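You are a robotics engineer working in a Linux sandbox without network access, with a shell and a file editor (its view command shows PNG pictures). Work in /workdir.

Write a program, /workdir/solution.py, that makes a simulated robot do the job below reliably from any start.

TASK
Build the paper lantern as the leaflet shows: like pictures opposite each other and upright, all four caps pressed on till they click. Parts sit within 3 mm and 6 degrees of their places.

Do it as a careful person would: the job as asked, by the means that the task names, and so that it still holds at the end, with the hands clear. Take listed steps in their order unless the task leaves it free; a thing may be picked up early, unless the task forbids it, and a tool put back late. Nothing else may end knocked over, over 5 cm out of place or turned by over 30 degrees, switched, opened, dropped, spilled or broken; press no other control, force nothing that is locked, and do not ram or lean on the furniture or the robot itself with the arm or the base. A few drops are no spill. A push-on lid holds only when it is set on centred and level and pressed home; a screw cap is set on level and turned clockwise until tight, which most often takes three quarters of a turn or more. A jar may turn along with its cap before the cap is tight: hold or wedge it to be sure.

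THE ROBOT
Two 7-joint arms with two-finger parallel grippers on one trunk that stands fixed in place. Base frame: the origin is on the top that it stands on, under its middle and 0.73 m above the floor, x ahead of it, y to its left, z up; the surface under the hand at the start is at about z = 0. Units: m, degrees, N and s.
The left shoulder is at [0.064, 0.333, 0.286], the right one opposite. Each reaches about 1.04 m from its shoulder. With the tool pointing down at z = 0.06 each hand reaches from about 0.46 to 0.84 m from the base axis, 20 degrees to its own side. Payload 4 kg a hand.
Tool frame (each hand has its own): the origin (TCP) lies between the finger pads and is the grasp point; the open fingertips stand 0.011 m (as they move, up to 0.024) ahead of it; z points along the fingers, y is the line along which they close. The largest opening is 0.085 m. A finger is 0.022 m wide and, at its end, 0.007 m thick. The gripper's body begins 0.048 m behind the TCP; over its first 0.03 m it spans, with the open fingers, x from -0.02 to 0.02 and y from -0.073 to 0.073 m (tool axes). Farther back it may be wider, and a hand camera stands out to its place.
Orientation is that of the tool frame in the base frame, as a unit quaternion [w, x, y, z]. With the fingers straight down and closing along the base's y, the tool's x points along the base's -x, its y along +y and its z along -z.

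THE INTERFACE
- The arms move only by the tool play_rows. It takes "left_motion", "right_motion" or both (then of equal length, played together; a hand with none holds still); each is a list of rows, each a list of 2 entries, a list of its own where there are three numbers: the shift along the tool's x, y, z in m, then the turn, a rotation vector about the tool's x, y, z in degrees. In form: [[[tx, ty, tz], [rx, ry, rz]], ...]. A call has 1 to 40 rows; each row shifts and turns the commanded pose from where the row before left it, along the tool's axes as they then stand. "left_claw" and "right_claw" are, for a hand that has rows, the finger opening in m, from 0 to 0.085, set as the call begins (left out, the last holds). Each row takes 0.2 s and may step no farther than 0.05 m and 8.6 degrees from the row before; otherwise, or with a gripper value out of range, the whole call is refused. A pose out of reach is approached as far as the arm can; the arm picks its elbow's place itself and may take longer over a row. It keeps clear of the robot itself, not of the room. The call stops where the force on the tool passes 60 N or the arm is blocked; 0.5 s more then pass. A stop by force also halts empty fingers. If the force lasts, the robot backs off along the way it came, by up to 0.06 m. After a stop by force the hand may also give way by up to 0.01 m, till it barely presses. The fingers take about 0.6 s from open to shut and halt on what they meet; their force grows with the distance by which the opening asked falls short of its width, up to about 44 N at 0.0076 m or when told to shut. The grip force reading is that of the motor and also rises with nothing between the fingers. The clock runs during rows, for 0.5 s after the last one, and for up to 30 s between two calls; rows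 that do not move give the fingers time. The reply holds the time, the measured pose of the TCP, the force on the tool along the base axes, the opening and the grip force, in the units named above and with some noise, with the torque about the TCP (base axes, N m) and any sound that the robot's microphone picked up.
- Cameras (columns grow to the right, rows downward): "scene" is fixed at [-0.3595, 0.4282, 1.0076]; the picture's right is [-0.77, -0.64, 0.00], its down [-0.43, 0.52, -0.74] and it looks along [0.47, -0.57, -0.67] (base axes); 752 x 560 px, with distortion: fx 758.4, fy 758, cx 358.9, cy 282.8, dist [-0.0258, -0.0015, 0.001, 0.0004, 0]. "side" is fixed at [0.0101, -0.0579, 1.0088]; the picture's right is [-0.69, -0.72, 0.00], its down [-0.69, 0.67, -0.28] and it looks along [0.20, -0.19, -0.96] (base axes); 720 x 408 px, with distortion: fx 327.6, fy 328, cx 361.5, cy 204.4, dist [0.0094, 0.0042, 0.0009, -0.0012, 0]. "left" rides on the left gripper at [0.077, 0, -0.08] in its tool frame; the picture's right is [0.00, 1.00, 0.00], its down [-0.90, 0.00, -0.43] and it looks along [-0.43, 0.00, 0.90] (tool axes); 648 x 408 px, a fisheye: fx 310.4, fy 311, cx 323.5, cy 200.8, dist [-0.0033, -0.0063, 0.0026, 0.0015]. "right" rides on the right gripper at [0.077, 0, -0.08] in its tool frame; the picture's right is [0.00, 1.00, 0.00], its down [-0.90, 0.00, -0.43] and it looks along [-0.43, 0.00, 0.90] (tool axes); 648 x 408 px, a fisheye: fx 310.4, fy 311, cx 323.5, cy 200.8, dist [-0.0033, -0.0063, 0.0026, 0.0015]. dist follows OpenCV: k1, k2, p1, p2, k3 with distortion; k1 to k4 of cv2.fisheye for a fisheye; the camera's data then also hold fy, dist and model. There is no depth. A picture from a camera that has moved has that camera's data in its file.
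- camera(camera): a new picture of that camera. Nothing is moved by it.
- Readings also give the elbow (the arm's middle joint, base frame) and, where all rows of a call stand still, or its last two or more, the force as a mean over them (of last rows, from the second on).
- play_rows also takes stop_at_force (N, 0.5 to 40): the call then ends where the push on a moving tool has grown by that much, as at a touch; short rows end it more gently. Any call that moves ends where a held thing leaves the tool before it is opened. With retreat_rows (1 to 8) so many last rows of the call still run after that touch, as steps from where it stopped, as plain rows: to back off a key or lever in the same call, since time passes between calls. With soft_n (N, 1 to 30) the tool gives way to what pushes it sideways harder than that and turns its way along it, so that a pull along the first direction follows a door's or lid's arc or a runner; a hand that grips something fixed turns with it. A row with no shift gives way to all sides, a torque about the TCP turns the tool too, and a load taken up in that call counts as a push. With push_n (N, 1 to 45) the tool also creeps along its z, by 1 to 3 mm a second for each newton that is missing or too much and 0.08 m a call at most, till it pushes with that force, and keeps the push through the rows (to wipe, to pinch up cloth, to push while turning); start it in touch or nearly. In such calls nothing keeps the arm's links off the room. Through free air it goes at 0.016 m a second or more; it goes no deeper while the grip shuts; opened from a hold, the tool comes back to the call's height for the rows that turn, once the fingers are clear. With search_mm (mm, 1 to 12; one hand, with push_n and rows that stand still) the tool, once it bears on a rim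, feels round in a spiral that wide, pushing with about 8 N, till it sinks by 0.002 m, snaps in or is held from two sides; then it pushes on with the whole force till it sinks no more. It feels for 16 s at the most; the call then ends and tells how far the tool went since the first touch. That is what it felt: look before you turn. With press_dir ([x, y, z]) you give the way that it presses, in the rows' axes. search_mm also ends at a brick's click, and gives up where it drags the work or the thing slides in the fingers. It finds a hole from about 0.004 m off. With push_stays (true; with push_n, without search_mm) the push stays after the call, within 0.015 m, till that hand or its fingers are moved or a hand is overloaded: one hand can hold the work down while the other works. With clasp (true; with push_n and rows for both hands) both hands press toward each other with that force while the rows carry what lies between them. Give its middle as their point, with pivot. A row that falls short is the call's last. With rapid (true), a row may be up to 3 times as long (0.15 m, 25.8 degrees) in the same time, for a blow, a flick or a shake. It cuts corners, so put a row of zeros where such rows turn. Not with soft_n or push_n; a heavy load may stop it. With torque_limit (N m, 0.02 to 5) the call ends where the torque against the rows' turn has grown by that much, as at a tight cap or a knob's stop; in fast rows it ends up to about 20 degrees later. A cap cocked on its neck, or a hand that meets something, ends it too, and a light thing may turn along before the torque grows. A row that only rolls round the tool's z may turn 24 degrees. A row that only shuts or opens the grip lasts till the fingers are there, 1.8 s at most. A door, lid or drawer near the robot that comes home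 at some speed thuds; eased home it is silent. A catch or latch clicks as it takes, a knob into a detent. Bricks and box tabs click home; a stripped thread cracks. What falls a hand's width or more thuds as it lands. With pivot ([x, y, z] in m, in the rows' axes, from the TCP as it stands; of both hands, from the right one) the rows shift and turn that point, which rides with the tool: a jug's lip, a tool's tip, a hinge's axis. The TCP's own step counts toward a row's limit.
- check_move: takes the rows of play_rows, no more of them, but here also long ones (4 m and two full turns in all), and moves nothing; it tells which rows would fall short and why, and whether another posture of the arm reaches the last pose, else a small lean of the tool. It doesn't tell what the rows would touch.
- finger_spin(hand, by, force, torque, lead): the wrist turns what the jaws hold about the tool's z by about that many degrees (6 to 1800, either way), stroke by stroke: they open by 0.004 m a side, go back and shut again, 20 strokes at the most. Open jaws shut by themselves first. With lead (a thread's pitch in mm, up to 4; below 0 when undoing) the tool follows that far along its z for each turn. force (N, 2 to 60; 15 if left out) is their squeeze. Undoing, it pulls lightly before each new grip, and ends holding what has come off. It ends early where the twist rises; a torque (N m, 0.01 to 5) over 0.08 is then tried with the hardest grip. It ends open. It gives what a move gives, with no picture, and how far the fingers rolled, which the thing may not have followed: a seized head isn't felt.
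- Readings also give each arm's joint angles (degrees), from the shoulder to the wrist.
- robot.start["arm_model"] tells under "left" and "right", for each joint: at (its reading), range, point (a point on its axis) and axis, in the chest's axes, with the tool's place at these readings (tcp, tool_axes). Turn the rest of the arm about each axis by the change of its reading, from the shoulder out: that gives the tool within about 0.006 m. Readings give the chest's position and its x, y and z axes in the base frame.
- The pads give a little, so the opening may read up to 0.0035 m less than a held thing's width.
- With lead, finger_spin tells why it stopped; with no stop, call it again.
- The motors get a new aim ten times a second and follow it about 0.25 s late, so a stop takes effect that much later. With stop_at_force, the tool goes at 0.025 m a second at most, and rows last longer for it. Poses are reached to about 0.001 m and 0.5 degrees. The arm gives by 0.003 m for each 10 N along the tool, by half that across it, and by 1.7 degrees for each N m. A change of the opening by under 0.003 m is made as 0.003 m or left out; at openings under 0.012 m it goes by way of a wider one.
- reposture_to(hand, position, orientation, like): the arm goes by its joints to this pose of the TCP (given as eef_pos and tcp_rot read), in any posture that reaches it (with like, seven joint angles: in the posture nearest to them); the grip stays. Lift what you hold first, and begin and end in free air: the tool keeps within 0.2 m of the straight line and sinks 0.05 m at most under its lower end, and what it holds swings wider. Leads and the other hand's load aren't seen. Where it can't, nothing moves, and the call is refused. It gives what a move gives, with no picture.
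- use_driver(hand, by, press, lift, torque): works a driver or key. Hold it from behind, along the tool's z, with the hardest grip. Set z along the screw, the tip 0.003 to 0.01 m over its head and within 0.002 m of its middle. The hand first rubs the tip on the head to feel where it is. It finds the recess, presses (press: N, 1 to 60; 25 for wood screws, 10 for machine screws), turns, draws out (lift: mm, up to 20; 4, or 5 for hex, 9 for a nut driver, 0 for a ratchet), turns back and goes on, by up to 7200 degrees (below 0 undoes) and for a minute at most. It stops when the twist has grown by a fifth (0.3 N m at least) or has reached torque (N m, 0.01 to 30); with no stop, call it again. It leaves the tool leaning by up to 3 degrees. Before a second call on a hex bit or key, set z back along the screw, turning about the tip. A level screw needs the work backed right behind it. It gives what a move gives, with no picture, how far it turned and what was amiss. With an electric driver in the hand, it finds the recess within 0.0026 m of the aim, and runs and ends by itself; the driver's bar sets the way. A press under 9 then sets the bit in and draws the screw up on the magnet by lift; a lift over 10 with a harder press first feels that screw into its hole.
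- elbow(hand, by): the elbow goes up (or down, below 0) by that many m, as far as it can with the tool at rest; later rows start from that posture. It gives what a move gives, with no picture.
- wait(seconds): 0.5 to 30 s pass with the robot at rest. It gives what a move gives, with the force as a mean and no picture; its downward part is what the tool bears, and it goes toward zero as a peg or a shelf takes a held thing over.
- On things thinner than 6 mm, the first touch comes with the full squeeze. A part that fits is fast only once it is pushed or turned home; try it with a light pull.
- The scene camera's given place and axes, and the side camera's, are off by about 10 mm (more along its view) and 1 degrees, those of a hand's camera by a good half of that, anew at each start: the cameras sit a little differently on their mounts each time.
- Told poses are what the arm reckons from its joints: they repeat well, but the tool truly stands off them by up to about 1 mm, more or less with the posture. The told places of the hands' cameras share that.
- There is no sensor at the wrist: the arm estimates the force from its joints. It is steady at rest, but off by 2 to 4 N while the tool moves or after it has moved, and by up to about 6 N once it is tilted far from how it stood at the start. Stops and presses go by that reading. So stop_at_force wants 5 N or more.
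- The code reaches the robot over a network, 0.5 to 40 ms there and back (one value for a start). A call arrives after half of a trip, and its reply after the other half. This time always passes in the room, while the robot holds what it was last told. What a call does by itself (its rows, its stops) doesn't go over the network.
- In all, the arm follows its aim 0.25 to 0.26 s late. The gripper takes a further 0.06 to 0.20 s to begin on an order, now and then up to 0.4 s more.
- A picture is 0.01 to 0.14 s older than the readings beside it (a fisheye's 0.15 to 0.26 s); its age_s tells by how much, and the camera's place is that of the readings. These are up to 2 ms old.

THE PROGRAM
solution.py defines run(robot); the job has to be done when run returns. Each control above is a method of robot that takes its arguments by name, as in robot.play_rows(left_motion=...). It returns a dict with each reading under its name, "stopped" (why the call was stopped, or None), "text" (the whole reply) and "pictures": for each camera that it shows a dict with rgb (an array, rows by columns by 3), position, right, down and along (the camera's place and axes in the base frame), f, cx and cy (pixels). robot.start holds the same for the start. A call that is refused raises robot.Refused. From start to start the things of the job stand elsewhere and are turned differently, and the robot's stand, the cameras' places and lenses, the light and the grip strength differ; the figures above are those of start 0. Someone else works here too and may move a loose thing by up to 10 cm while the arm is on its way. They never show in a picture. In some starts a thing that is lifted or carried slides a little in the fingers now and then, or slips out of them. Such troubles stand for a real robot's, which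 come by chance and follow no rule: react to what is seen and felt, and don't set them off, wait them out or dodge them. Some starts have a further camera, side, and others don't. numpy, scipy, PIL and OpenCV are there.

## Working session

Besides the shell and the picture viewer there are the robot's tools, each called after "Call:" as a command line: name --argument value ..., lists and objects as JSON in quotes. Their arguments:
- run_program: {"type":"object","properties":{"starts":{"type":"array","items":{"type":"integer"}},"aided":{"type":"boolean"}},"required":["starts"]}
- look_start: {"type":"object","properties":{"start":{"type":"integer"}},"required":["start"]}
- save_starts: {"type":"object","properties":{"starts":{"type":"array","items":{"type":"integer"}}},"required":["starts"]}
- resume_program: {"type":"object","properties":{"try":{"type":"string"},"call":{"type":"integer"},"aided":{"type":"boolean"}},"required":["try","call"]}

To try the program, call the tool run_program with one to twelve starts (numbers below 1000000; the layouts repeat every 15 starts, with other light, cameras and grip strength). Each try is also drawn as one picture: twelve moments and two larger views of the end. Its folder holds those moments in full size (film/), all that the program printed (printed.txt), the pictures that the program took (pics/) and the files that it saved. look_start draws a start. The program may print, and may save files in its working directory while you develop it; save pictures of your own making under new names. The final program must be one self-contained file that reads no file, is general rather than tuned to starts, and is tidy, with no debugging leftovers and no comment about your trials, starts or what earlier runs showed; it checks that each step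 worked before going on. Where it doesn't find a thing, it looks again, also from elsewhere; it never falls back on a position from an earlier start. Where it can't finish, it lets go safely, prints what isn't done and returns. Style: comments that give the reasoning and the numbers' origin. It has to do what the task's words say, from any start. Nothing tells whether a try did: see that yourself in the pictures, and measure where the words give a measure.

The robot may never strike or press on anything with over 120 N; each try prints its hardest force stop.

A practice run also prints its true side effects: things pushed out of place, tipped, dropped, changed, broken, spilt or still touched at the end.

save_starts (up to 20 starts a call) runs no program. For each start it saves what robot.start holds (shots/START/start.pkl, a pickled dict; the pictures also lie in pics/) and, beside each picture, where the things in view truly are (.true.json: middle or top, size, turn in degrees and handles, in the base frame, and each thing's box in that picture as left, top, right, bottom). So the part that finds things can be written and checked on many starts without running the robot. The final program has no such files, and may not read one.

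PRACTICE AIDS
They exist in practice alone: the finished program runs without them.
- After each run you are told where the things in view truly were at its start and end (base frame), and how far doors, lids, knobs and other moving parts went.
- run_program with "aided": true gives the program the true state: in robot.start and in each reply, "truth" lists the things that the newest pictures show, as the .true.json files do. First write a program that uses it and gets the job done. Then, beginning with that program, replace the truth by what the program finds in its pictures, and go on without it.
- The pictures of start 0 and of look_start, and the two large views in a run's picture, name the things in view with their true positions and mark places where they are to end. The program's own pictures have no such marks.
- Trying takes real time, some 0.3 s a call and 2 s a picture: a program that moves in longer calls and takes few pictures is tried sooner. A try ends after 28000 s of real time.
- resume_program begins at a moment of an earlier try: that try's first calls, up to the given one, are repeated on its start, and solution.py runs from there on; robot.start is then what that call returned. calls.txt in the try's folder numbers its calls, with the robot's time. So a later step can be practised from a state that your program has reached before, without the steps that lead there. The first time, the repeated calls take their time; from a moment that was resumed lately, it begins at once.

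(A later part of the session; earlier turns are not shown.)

```bash
cd /workdir; ls; wc -l src/*.py; cat src/40_plans.py
```

```text
dev
log.txt
pics
runs
shots
solution.py
src
start0
   287 src/10_things.py
   247 src/20_arms.py
   451 src/30_vision.py
   238 src/40_plans.py
   264 src/50_hands.py
   441 src/60_cell.py
   384 src/70_job.py
  2312 total
# -------------------------------------------------------------------------------- choosing a grip

class Handling:
    """How one kind of part is held and put in."""

    def __init__(self, width, spots, others, yaws, standoff, sag, push, twins, rests):
        self.width = width          # between the pads
        self.spots = spots          # where the middle of the pads' last 22 mm may lie
        self.others = others        # more such spots, best first, for a part that has strayed
        self.yaws = yaws            # directions in which the fingers may close on it
        self.standoff = standoff    # the hand looks from so far behind the grip, clear of the part
        self.sag = sag              # so far it can slide down in the fingers and still be held
        self.hover = sag + 0.010    # it is lifted so far over what held it, and waits so far over its seat
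        self.push = push            # the force that tells that it goes no farther into its seat
        self.twins = [turn('z', yaw) for yaw in twins]      # turns that leave it the same
        self.rests = rests          # attitudes in which it may be set down on the table


def on_axis(*heights):
    return [shift(z=height) for height in heights]


def on_bars(*offsets):
    return [turn('z', yaw) @ shift(x, 0.061, 0.006) for x in offsets for yaw in QUARTERS]


ROUND = range(0, 360, 30)
STANDING, LYING = np.eye(4), turn('x', 90)
DROPPED = shift(z=0.009)    # leaning fingers may reach below a cap, which is then let go from up to this high
HANDLING = {
    'candle': Handling(0.040, on_axis(0.034), on_axis(0.044, 0.022), ROUND,
                       0.075, 0.018, 8, ROUND, [STANDING, LYING]),
    'post': Handling(0.020, on_axis(0.123), on_axis(0.085, 0.105, 0.065, 0.136, 0.045, 0.026), QUARTERS,
                     0.080, 0.028, 12, [0], [LYING]),
    'panel': Handling(0.005, [shift(x, 0, 0.110) for x in (0, -0.015, 0.015)],
                      [shift(x, 0, z) for z in (0.114, 0.08) for x in (-0.036, 0.036)], (0, 180),
                      0.075, 0.028, 12, (0, 180), []),
    'crown': Handling(0.030, on_bars(0, -0.012, 0.012), on_bars(-0.026, 0.026), (0, 180),
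                      0.075, 0.008, 12, QUARTERS, [STANDING]),
    'cap': Handling(0.022, on_axis(0.008), [], ROUND, 0.055, 0.008, 8, ROUND, [DROPPED, DROPPED @ LYING]),
}
STEEPEST = 70       # a hand that leans more sees too little of the seat, and its wrist comes near the table


def twins_of(part):
    """Turns that leave a part the same; a round one may have any yaw."""
    return turn('z', np.arange(0, 360, 2)) if part.solids[0].round else HANDLING[part.kind].twins


def opening_for(thing):
    """A part that has fallen often lies close to something, so the fingers go down closer to it."""
    return HANDLING[thing.kind].width + (0.009 if thing.strayed else 0.022)


def grips(thing):
    """Tool poses in the thing's frame that grip it as it lies, and how awkward each is.

    The hand may lean about the line that the fingers close along; that keeps the pads flat on the
    part and brings places near the arm's foot or far from it within reach.
    """
    handling, found, costs = HANDLING[thing.kind], [], []
    pad = fingertips(handling.width) - 0.011
    corners = [(x, y, pad + 0.011) for x in (-0.011, 0.011) for y in (-handling.width / 2, handling.width / 2)]
    spots, yaws = [(spot, 0, 0) for spot in handling.spots], handling.yaws
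    if thing.strayed:       # it may lie in a tight place, so it gets more choice
        spots += [(spot, 0, 10 + 3 * rank) for rank, spot in enumerate(handling.others)]
        if thing.solids[0].round:
            spots, yaws = spots + [(handling.spots[0], aside, 15) for aside in (-0.005, 0.005)], range(0, 360, 10)
    rest = shift(z=-thing.lowest) @ thing.pose if thing.kind == 'cap' else thing.laid_flat(thing.pose)
    for (spot, aside, cost), yaw, lean in itertools.product(spots, yaws, range(-180, 180, 15)):
        tool = rest @ spot @ turn('z', yaw) @ DOWN @ turn('y', lean) @ shift(aside, 0, -pad)
        rise = max(0, 0.002 - carry(tool, corners)[:, 2].min())         # fingertips stay off what it rests on
        grip = inverse(rest) @ shift(z=rise) @ tool
        tool = thing.pose @ grip
        if lean_of(tool) < STEEPEST and abs(tool[2, 1]) < 0.85 and rise < 0.0125:
            found.append(grip)
            costs.append(cost + lean_of(tool) + 600 * abs((inverse(spot) @ shift())[0, 3]))
    return np.array(found).reshape(-1, 4, 4), np.array(costs)


def held_balls(thing, grip):
    """A held thing, also as it would hang had it slid, as balls of no size in the tool frame.

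    grip is the tool's pose in the thing's frame.
    """
    skin = thing.skin()
    points = carry(inverse(grip), np.vstack([skin, skin[skin[:, 2] < 0.015] - (0, 0, HANDLING[thing.kind].sag)]))
    return np.c_[points, np.zeros(len(points))]


def way_in(tool, handling, rise):
    """The straight moves at a grip or a release: backed off, there, and risen with the part."""
    return np.stack([tool @ shift(z=-handling.standoff), tool @ shift(z=-handling.standoff / 2), tool,
                     shift(z=rise / 2) @ tool, shift(z=rise) @ tool], -3)


def lift_height(thing):
    """How far a thing has to go straight up to come free of what it stands in."""
    return HANDLING[thing.kind].hover + (0.01 if thing.seat is None else thing.seat.entry)


class Move:
    """One way to bring a thing to a seat: grip is the tool's pose in the thing's frame, twin the
    turn by which the thing ends up in its seat."""

    def __init__(self, hand, thing, grip, seat, twin, cost):
        self.hand, self.thing, self.grip, self.seat, self.twin, self.cost = hand, thing, grip, seat, twin, cost

    @property
    def goal(self):
        return self.seat.pose @ self.twin

    @property
    def landing(self):
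        """Where the thing comes to rest when it is let go."""
        return self.goal if self.seat.host else self.thing.laid_flat(self.goal)

    def path(self):
        """The free path of the tool from over the thing to over its seat, or None."""
        room, handling = self.hand.room([self.thing], planning=True), HANDLING[self.thing.kind]
        ends = [shift(z=lift_height(self.thing)) @ self.thing.pose,
                shift(z=self.seat.entry + handling.hover) @ self.goal]
        balls = np.vstack([hand_balls(handling.width), held_balls(self.thing, self.grip)])
        return room.route(*room.arm.solve(np.array(ends) @ self.grip), balls, self.thing)


def usable_grips(hand, room, thing):
    """The grips that a hand can take, their costs and their joint angles. room must not hold the thing."""
    handling = HANDLING[thing.kind]
    if hand.held is thing:
        return hand.grip[None], np.zeros(1), room.arm.solve(way_in(hand.tool[None], handling, 0)[:, 2:])
    balls = hand_balls(opening_for(thing))
    held, costs = grips(thing)
    picks = way_in(thing.pose @ held, handling, lift_height(thing))
    itself = gaps_to([thing], carry(picks[:, :3], balls[:, :3]), balls[:, 3]).min((1, 2)) > 0.001
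    good = itself & room.allows(picks, balls, 0.001).all(1)
    return held[good], costs[good], room.arm.solve(picks[good])


def moves_to(hand, room, thing, usable, seat):
    """The moves by which one hand may bring a thing to a seat, best first.

    Both ends are tested here, the path between them is not.
    """
    handling, arm = HANDLING[thing.kind], room.arm
    held, costs, picks = usable
    tools = (seat.pose @ np.array(handling.twins))[:, None] @ held
    ends = way_in(tools, handling, seat.entry + handling.hover)
    q = arm.solve(ends)
    slack = np.minimum(arm.slack(q).min(-1), arm.slack(picks).min(-1)) * (lean_of(tools) < STEEPEST)
    travel = np.abs(q[..., -1, :] - picks[:, -1]) @ (0.03, 0, 0, 0, 0.05, 0, 0.04)
    costs = costs + lean_of(tools) + travel + 1.5 * np.maximum(0, 12 - slack)
    order = [np.unravel_index(i, costs.shape) for i in np.argsort(costs, axis=None) if slack.flat[i] > 0]
    balls = hand_balls(handling.width + 0.014)
    for first in range(0, len(order), 20):
        batch = order[first:first + 20]
        for at, clear in zip(batch, room.allows(np.array([ends[at] for at in batch]), balls, 0.001).all(1)):
            if clear and not hand.avoids(tools[at]) and not hand.avoids(thing.pose @ held[at[1]]):
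                yield Move(hand, thing, held[at[1]], seat, handling.twins[at[0]], costs[at])


def offers_for(hands, thing, seats):
    """For each seat, the moves by which any hand may bring a thing there, best first."""
    able = [hand for hand in hands if hand.held is thing] or hands
    rooms = [hand.room([thing], planning=True) for hand in able]
    usable = [usable_grips(hand, room, thing) for hand, room in zip(able, rooms)]
    for seat in seats:
        moves = [moves_to(hand, room, thing, held, seat) for hand, room, held in zip(able, rooms, usable)]
        yield heapq.merge(*moves, key=lambda move: move.cost)


def roundabout(legs):
    """How much longer a path is than one straight up and straight across."""
    places = place_of(np.vstack(legs))
    across = places[-1] - places[0]
    return length(np.diff(places, axis=0)).sum() - length(across[:2]) - abs(across[2])


def best_move(hands, things, seats, patience=12):
    """The move to make next, when any of the things may go to any of the seats; or None.

    All things are paired with seats at once, so that the last ones are still within one arm's
    reach. The hardest pair goes first, while there is most room round the seats. A long way round
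    counts against a move, as a part is at risk for as long as it is carried.
    """
    offers = {(row, column): moves for row, thing in enumerate(things)
              for column, moves in enumerate(offers_for(hands, thing, seats))}
    pools, free = {pair: list(itertools.islice(moves, 1)) for pair, moves in offers.items()}, []
    for _ in range(patience):
        best = {pair: min(pool, key=lambda move: move.cost) for pair, pool in pools.items() if pool}
        costs = np.full((len(things), len(seats)), 1000.0)
        for pair, move in best.items():
            costs[pair] = move.cost
        pairs = [pair for pair in zip(*linear_sum_assignment(costs ** 2)) if pair in best]
        if not pairs:
            break
        pair = max(pairs, key=lambda pair: costs[pair])
        move = best[pair]
        if move in free:
            return move
        if (legs := move.path()) is None:
            pools[pair].remove(move)
        else:
            free.append(move)
            move.cost += 200 * max(0, roundabout(legs) - 0.1)
        pools[pair] += itertools.islice(offers[pair], 1)
    return min(free, key=lambda move: move.cost, default=None)


def pushes_for(hands, thing, table):
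    """The pushes over the table that would bring a thing to where it can be gripped, best first."""
    rooms, body, found = [hand.room([thing], planning=True) for hand in hands], carry(thing.pose, thing.core()), []
    for heading, distance in itertools.product(range(0, 360, 15), (0.04, 0.08)):
        push = distance * turn('z', heading)[:3, 0]
        there = Thing(thing.kind, shift(*push) @ thing.pose)
        there.strayed, swept = True, body + np.linspace(0.2 * push, push, 5)[:, None]
        inside = table.solids[0].half - np.abs(carry(inverse(table.pose), [there.middle])[0])
        if inside[:2].min() > 0.04 and gaps_to(rooms[0].things, swept, 0, table=False).min() > 0:
            choice = sum(len(usable_grips(hand, room, there)[0]) for hand, room in zip(hands, rooms))
            found += [(np.log1p(choice) - 15 * distance, push)] * (choice > 0)
    return [push for _, push in sorted(found, key=lambda entry: -entry[0])]


def ways_to_push(hand, thing, push):
    """Stacks of tool poses in which the shut fingertips come down behind a thing, push it and rise; best first."""
    ahead, balls, body = unit(push), hand_balls(0), carry(thing.pose, thing.skin(0.008))
    leans, bearings, rolls = np.array([(lean, bearing, roll) for lean in (0, 15, 30, 45, 60)
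                                       for bearing in (ROUND if lean else [0]) for roll in ROUND]).T
    tools = turn('z', bearings) @ turn('y', leans) @ turn('z', rolls) @ DOWN @ shift(z=-fingertips(0))
    centres, radii = carry(tools, balls[:, :3]), balls[:, 3]
    lift = thing.lowest + 0.003 - (centres[..., 2] - radii).min(1)
    touching = centres[..., 2] - radii + lift[:, None] < body[:, 2].max()
    back = np.where(touching, centres @ ahead + radii, -1).max(1) - ((body - thing.middle) @ ahead).min() + 0.005
    tools[:, :3, 3] += thing.middle * (1, 1, 0) - back[:, None] * ahead + lift[:, None] * (0, 0, 1)
    stops = np.array([shift(*(share * (push + 0.005 * ahead) + (0, 0, up))) for share, up in
                      ((0, 0.05), (0, 0), (0.33, 0), (0.67, 0), (1, 0), (1, 0.05))])
    ways = (stops @ tools[:, None])[np.argsort(leans - 30 * np.abs(tools[:, :3, 1] @ ahead))]      # flat side ahead
    return ways[hand.room([thing], planning=True).allows(ways, balls, 0.001).all(1)]
```

```bash
cd /workdir; cat src/70_job.py
```

```text
# --------------------------------------------------------------------------------------- building

# The leaflet's steps: the kind of part, its picture, and which of the base's seats for that kind it takes.
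STEPS = [('candle', None, [0]), ('post', None, [0, 1, 2, 3]), ('panel', 'toadstool', [0, 2]), ('panel', 'fir', [1, 3]),
         ('crown', None, [0]), ('cap', None, [0, 1, 2, 3])]
# How a part may be off between the pads, which leave it free in their own plane only.
IN_HAND = (0.0007, 0.0003, 0.001, 0.3, 1.2, 0)
TURNED = (0.001, 0.0003, 0.0005, 0.3, 4, 0)         # its height is known by touch
SLID = (0.004, 0.0003, 0.006, 0.3, 6, 0)
# Where a part is tried in turn, along the tool's x and y. The second try is set on the rim on purpose: that
# tells how far the part has slid. The camera judges x less well, as it looks at the part from that side.
RETRIES = [(0, 0), (0, 0.007), (0, 0), (0.0015, 0), (-0.0015, 0), (0, 0.0012), (0, -0.0012), (0.003, 0), (-0.003, 0)]
PATIENCE = 30       # mishaps after which the job is given up


class Builder:
    def __init__(self, cell):
        self.cell, self.base = cell, cell.base
        self.clicked = []           # caps that were heard to click
        self.silent = []            # caps, once for each press that gave no click
        self.move = None            # the move under way
        self.aim = None             # the tool pose that it is making for
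        self.refused_by = []        # hosts that the part in hand would not go into
        self.misses = 0             # how often in a row a part seemed to be out of its place
        self.missed = []            # parts in the lantern, once for each time that they were gone for in vain

    def build(self):
        for _ in range(PATIENCE):
            try:
                self.recover()
                while self.undone():
                    self.advance()
                return self.check_lantern()
            except Trouble as trouble:
                print('Going on after this:', trouble)
                self.note(trouble)
        raise Stuck('too many things went wrong')

    def undone(self):
        """The steps that are not done, each as a name, its loose parts and its free seats."""
        taken, steps = [thing.seat for thing in self.cell.things], []
        for kind, picture, numbers in STEPS:
            seats = [self.base.seats[kind][number] for number in numbers]
            parts = [part for part in self.cell.all(kind) if part.picture == picture]
            placed = [part for part in parts if part.seat in seats]
            if kind == 'cap' and (unpressed := [cap for cap in placed if not cap.built_in]):
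                steps.append(('press the caps', unpressed, []))
            if len(placed) < len(seats):
                steps.append((' '.join(filter(None, ('put in', str(len(seats) - len(placed)), picture, kind))),
                              [part for part in parts if part not in placed],
                              [seat for seat in seats if seat not in taken]))
        return steps

    def advance(self):
        _, parts, seats = self.undone()[0]
        if not parts:
            raise Stuck('a part is missing')
        if not seats:
            return self.press(parts[0])
        for part in self.cell.family(self.base)[1:]:
            part.built_in |= part.kind != 'cap' and part.seat in self.base.seats[part.kind]
        move = self.move = self.choose(parts, seats)
        if move.hand.held is None:
            self.fetch(move)
        self.deliver(move)
        self.move = None
        self.check_part(move)

    # ------------------------------------------------------------------------------ choosing

    def choose(self, parts, seats):
        """The next move. A part that has strayed or sits askew comes first, as it may be in the way of the rest."""
        cell = self.cell
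        held = [[hand.held] for hand in cell.hands if hand.held is not None]
        first = [part for part in parts if part.host is self.base or part.strayed]
        for some in held or [[part] for part in first] + [[part for part in parts if part not in first]]:
            if some and some[0].host is self.base and self.missed.count(some[0]) > 2:
                self.leave(some[0], seats)
            if some and (move := self.plan(some, seats, some[0] in parts)):
                return move
        part = (held or [first or parts])[0][0]
        if self.refused_by or any(hand.barred for hand in cell.hands):
            for failures in (self.refused_by, *(hand.barred for hand in cell.hands)):
                failures.clear()
            raise Trouble(f'every way with the {part.kind} has failed once')
        if part.host is self.base:
            self.leave(part, seats)
        if part.host is None and not held and self.shove(part):
            cell.lose(part)
            raise Trouble(f'the {part.kind} lay awkwardly and had to be pushed aside')
        raise Stuck(f'neither arm can bring the {part.kind} to its place')

    def leave(self, part, seats):
        """Gives up on a part that seems askew in the lantern; the last check tells whether it really is."""
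        part.seat = min(seats, key=lambda seat: length(place_of(seat.pose) - part.place))
        raise Trouble(f'the {part.kind} cannot be gripped again and stays as it is')

    def plan(self, parts, seats, wanted):
        """A move straight into the lantern if there is one, else to where the part can be gripped anew."""
        move = best_move(self.cell.hands, parts, seats) if wanted and self.base not in self.refused_by else None
        for further in (1, 2) if wanted else (0,):
            move = move or next(filter(None, (self.way_down(part, seats, further) for part in parts)), None)
        return move

    def way_down(self, part, seats=(), further=0, upright=False):
        """The best move that sets a part down outside the lantern, or None.

        If further is given, so many more moves at most have to bring it on to one of the seats. A
        post that lies awkwardly needs two: it is laid where it can be stood up in its rack.
        """
        spare = [seat for seat in self.cell.spare_seats(part) if seat.host not in self.refused_by
                 and (seat.pose[2, 2] > 0.9 or not upright)]
        moves = filter(None, (next(moves, None) for moves in offers_for(self.cell.hands, part, spare)))
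        moves = sorted(moves, key=lambda move: move.cost + 90 * (move.goal[2, 2] < 0.9)
                       + 150 * length(place_of(move.goal) - part.place))
        return next((move for move in moves
                     if (not further or self.leads_on(move, seats, further)) and move.path() is not None), None)

    def leads_on(self, move, seats, further):
        """Whether a part could go on to one of the seats from where a move leaves it."""
        cell, things, there = self.cell, self.cell.things, Thing(move.thing.kind, move.landing, move.seat)
        cell.things, there.strayed = [there if thing is move.thing else thing for thing in things], move.thing.strayed
        onward = (self.way_down(there, seats, further - 1, upright=True) if further > 1
                  else best_move(cell.hands, [there], seats))
        cell.things = things
        return onward is not None

    # ----------------------------------------------------------------------------- one part

    def shove(self, part):
        """Pushes a part to where the hands have more room, and tells whether there was a way to do so."""
        for push, hand in itertools.product(pushes_for(self.cell.hands, part, self.cell.table), self.cell.hands):
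            for over, behind, *_, end, risen in ways_to_push(hand, part, push)[:4]:
                try:
                    hand.go(over, 0)
                except OutOfReach:
                    continue
                if hand.can_follow([behind, end, risen]):
                    self.cell.doubted = part.place
                    if not hand.feel(behind, 8):
                        hand.feel(end, 10)
                    hand.straight(shift(z=0.05) @ hand.tool, 0.015)
                    return True
        return False

    def fetch(self, move):
        cell, hand, thing, handling = self.cell, move.hand, move.thing, HANDLING[move.thing.kind]
        self.aim = thing.pose @ move.grip
        hand.go(self.aim @ shift(z=-handling.standoff), opening_for(thing))
        views, group = [hand.steady_look()], cell.family(thing.host or thing)
        score = best_fit(views, group, cell.things, [(group[0].pose, STEADY, 5), (group[0].pose, FLAT, 12)])
        if thing.host:
            ways = [(thing.pose, PLAY.get(thing.kind, SNUG), 5)]
            score = min(score, best_fit(views, [thing], cell.things, ways, thing.pose) + 0.15)
        # A poor picture must not outweigh a second look for ever.
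        if score < 0.5 / (1 + 0.5 * self.misses) and filling(views, group, cell.things)[1] > SPECK:
            self.misses += 1
            if thing.strayed and thing.host is None:        # it may lie in another attitude than was thought
                cell.lose(thing)
            raise Trouble(f'the {thing.kind} is not where it was')
        self.misses, self.aim = 0, thing.pose @ move.grip
        pick, rise = self.aim, lift_height(thing)
        if not hand.can_follow([pick, shift(z=rise) @ pick]):
            raise OutOfReach(f'the {hand.side} arm cannot take the {thing.kind} that way')
        path = move.path()
        if path is None or not hand.can_follow([pick, *thinned(np.vstack(path)), move.goal @ move.grip]):
            self.aim = move.goal @ move.grip
            raise OutOfReach(f'the {hand.side} arm cannot bring the {thing.kind} to its place that way')
        hand.settle(pick @ shift(z=-handling.standoff + 0.015))
        if hand.feel(pick, 8):
            hand.barred.append(pick)
            raise Trouble(f'the fingers met something on their way to the {thing.kind}')
        hand.settle(pick)
        hand.grasp(thing, move.grip)
        hand.straight(shift(z=rise) @ hand.tool, 0.015)
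        self.look_at_held(hand)

    def look_at_held(self, hand, host=None, touched=False):
        """Corrects how the held part sits in the fingers and, in the same picture, where its host stands.

        The camera sees the plane of the pads edge-on, so a slide and a turn look much alike. They
        are told apart only once the part has touched down, and given a free rein only then, or
        when the picture does not fit at all.
        """
        cell, thing, views = self.cell, hand.held, [hand.steady_look()]
        pads = hand.tool @ shift(z=0.011)
        frame = pads @ turn('y', np.degrees(np.arctan2(pads[2, 0], pads[2, 2])))
        turns = pads @ turn('y', (-5, 5, -12, 12, -25, 25, -45, 45)) @ inverse(pads)
        if touched:
            ways = [(slide @ thing.pose, TURNED, 12) for slide in (np.eye(4), *turns[:4])]
        else:
            ways = [(thing.pose, IN_HAND, 6)]
            ways += [(slide @ thing.pose, SLID, 12) for slide in (*turns[2:], shift(z=-0.005), shift(z=-0.014))]
        best_fit(views, [thing], cell.things, ways[:1] if thing.kind == 'cap' else ways, frame,
                 *((0.05, 0.9) if touched else (0.25, 0.5)))
        hand.grip = inverse(thing.pose) @ hand.tool
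        if host is not None:
            ways = [(host.pose, (0.001, 0.001, 0, 0, 0, 0.5), 6), (host.pose, FLAT, 12)]
            group = cell.family(host)
            if filling(views, group, cell.things)[1] > SPECK and best_fit(
                    views, group, cell.things, ways, bonus=0.25) < 0.35 / (1 + self.misses):
                self.misses += 1
                raise Trouble(f'the {host.kind} is not where it was')

    def deliver(self, move):
        hand, thing, handling = move.hand, move.thing, HANDLING[move.thing.kind]
        self.aim, clicks = move.goal @ hand.grip, self.cell.clicks
        self.check_hold(move)
        hand.go(shift(z=move.seat.entry + handling.hover) @ self.aim)
        self.check_hold(move)
        self.put_in(move)
        hand.held, thing.pose, thing.seat = None, move.landing, move.seat
        self.refused_by, self.misses = [], 0
        hand.set_fingers(handling.width + 0.014)
        hand.straight(hand.tool @ shift(z=-handling.standoff), 0.02)
        if thing.kind == 'cap' and thing.host is self.base and self.cell.clicks > clicks:
            self.clicked.append(thing)

    def check_hold(self, move):
        """Fingers that have closed further hold a cap by its dome, where it tilts: it has to be gripped anew."""
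        if move.thing.kind == 'cap' and move.seat.host and move.hand.reading('opening') < move.hand.gripped - 0.0008:
            self.refused_by.append(move.seat.host)
            raise Trouble('the cap has slid in the fingers')

    def put_in(self, move):
        """Lowers the held part into its seat until it touches. One that stops early is lifted and tried again.

        A cap is let go just above the bead of its pin, and pressed afterwards. A panel that catches by
        one corner turns in the fingers from about 6 N on and would prise the posts apart, so it creeps in.
        """
        hand, thing, seat, handling = move.hand, move.thing, move.seat, HANDLING[move.thing.kind]
        end = 0.003 if thing.kind == 'cap' and seat.host is self.base else (move.landing - move.goal)[2, 3] - 0.004
        for attempt, offset in enumerate(RETRIES):
            if attempt != 1:
                self.look_at_held(hand, seat.host, attempt > 1)
            home = shift(*hand.tool[:2, :2] @ offset) @ move.goal @ hand.grip
            hand.settle(shift(z=seat.entry + handling.hover) @ home)
            stopped = handling.sag > 0.01 and hand.feel(shift(z=seat.entry + 0.011) @ home, 8)
            if not stopped:
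                hand.settle(shift(z=seat.entry + 0.011) @ home)
                stopped = thing.kind == 'panel' and hand.creep(shift(z=seat.entry - 0.007) @ home, 3 + 0.5 * attempt)
            if not stopped:
                hand.feel(shift(z=end) @ home, handling.push)
            height = thing.place[2] - move.goal[2, 3]
            if seat.host is None or height < min(0.7 * seat.entry, handling.hover):
                return
            if height > seat.entry:         # the rim came early: the part hangs lower than was thought
                thing.pose, end = shift(z=seat.entry - height) @ thing.pose, end - (height - seat.entry) * (end < 0)
                hand.grip, height = inverse(thing.pose) @ hand.tool, seat.entry
            hand.straight(shift(z=seat.entry + handling.hover - height) @ hand.tool, 0.015)
        self.refused_by.append(seat.host)
        raise Trouble(f'the {thing.kind} does not go into the {seat.host.kind}')

    def press(self, cap):
        """Presses a cap home with the shut fingertips: in a grip it would ride up between the pads.

        A cap clicks at 14 to 21 N and sinks by 1.3 mm as it does. The arm gives about 0.6 mm for each newton.
        """
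        cell, top = self.cell, cap.place + (0, 0, CAP_HEIGHT)
        hands = sorted(cell.hands, key=lambda hand: length(place_of(hand.tool) - top))
        hand = next((hand for hand in hands if hand.aim_at(top, fingertips(0) + 0.025, 0)), None)
        if hand is None:
            raise Stuck('neither arm can press a cap')
        tool = hand.tool
        edge = np.clip(-0.05 * tool[2, :2], -0.007, 0.007)      # a leaning hand presses with its lower edge
        tool[:3, 3] = top - tool[:3, :3] @ (*edge, fingertips(0))
        hand.play([STILL] * 3, 0)
        hand.settle(shift(z=0.016) @ tool)
        clicks, sunk = cell.clicks, 0
        hand.feel(shift(z=0.005) @ tool, 8)
        hand.play([STILL] * 3)
        at_rest = hand.reading('contact_force')[2]
        while sunk < 0.04 and hand.tool[2, 3] > tool[2, 3] - 0.006:
            aim = tool.copy()
            aim[2, 3], sunk = hand.tool[2, 3] - 0.003, sunk + 0.003
            hand.play(rows_through([hand.tool, aim]) + [STILL] * 2)
            if cell.clicks > clicks and cap not in self.clicked:
                self.clicked.append(cap)
            if hand.reading('contact_force')[2] - at_rest > (24 if cap in self.clicked else 38):
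                break
        bare = hand.tool[2, 3] < tool[2, 3] - 0.006
        hand.straight(shift(z=sunk + 0.03) @ hand.tool, 0.015)
        self.silent += [cap] * (cap not in self.clicked)
        cap.built_in = cap in self.clicked or self.silent.count(cap) > 2
        if not cap.built_in:
            cell.doubted = cap.place
            if bare:
                cell.lose(cap)
            raise Trouble('the fingers met no cap' if bare else 'a cap did not click')

    # ------------------------------------------------------------------------------- checks

    def check_part(self, move):
        """Looks at a part that was let go, from above and from its outer side."""
        cell, thing, views = self.cell, move.thing, [move.hand.steady_look()]
        cell.doubted = thing.place
        if thing.kind == 'cap' and thing.host is None:      # let go from over the table, it may roll or tip
            cell.lose(thing)
            return cell.review(thing.place)
        if thing.host is self.base:
            x, y, _ = thing.middle - self.base.place
            outward = np.degrees(np.arctan2(y, x)) if np.hypot(x, y) > 0.02 else 180
            views += filter(None, [move.hand.view_of(thing.middle, 0.15, 45, outward)])
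        checked = [thing.host] * (thing.host is not None) + [thing] * (thing not in self.clicked)
        if not all(cell.verify(views, each) for each in checked):
            raise Trouble(f'the {thing.kind} is not where it was put')
        if move.seat.host is self.base and thing.seat is not move.seat:
            raise Trouble(f'the {thing.kind} does not sit right')
        cell.doubted = None

    def check_lantern(self):
        """Looks at the finished lantern from two corners, and gives what is amiss."""
        cell = self.cell
        views = cell.look_round(self.base.place + (0, 0, 0.1), 0.17, yaw_of(self.base.pose) + np.array([45, 225]), 55)
        amiss = ['a cap was not heard to click' for cap in cell.all('cap') if cap not in self.clicked]
        for part in cell.family(self.base):
            filled, pixels = filling(views, [part], cell.things)
            if pixels > SPECK and filled < 0.4 and part.kind != 'candle':     # the candle stands in the shade
                amiss.append(f'a {part.kind} does not show in its place')
            if part.host is self.base and not stands_in(part, part.seat):
                amiss.append(f'a {part.kind} sits askew')
            if part.kind == 'panel' and picture_on(views, part, cell.things) not in (None, part.picture):
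                amiss.append(f'the picture opposite a {part.picture} is not the same')
        return amiss

    # ------------------------------------------------------------------------------ mishaps

    def note(self, trouble):
        """Learns from a move that failed: a pose is not tried again, or its place is looked at."""
        if self.move is not None and isinstance(trouble, OutOfReach):
            self.move.hand.barred.append(self.aim)
        elif self.move is not None:
            self.cell.doubted = self.move.thing.middle
            self.missed += [self.move.thing] * (self.move.thing.host is self.base)

    def recover(self):
        """Takes the hand out of the work the way that it came in, and brings the model up to date."""
        cell, move, self.move = self.cell, self.move, None
        if move is not None:
            hand, handling = move.hand, HANDLING[move.thing.kind]
            if hand.held is None:
                hand.set_fingers(max(hand.reading('opening'), handling.width + 0.014))
            ways_out = [hand.tool @ shift(z=-0.06)] * (hand.held is None) + [shift(z=0.03) @ hand.tool]
            free = hand.room().allows(np.array(ways_out), hand.tool_balls(), 0)
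            if free.any():
                hand.straight(ways_out[free.argmax()], 0.015)
        if cell.doubted is not None or cell.lost:
            cell.review(cell.lost[0][0].place if cell.doubted is None else cell.doubted)

    def put_away(self):
        """Sets down what is still in a hand: in a spare place, or else wherever it touches first."""
        for hand in self.cell.hands:
            try:
                self.refused_by = []
                if hand.held is not None and (move := self.way_down(hand.held)):
                    self.deliver(move)
            except Trouble as trouble:
                print('While setting a part down:', trouble)
            if hand.held is not None:
                hand.held = None
                hand.feel(shift(z=-hand.tool[2, 3]) @ hand.tool, 8)
                hand.set_fingers(hand.reading('opening') + 0.014)
                hand.straight(hand.tool @ shift(z=-0.06))


def run(robot):
    cell, builder = Cell(robot), None
    try:
        cell.survey()
        cell.inspect('post')
        cell.inspect('panel')
        builder = Builder(cell)
        amiss = builder.build()
        print('Not done: ' + ', '.join(amiss) if amiss else 'The lantern is built.')
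    except (Trouble, Stuck) as reason:
        print('Cannot finish:', reason)
        print('Not done:', ', '.join(step[0] for step in builder.undone()) if builder else 'all steps')
    try:
        if builder:
            builder.put_away()
        for hand in cell.hands:
            hand.park()
    except Trouble as trouble:
        print('The hands could not be taken clear:', trouble)
```

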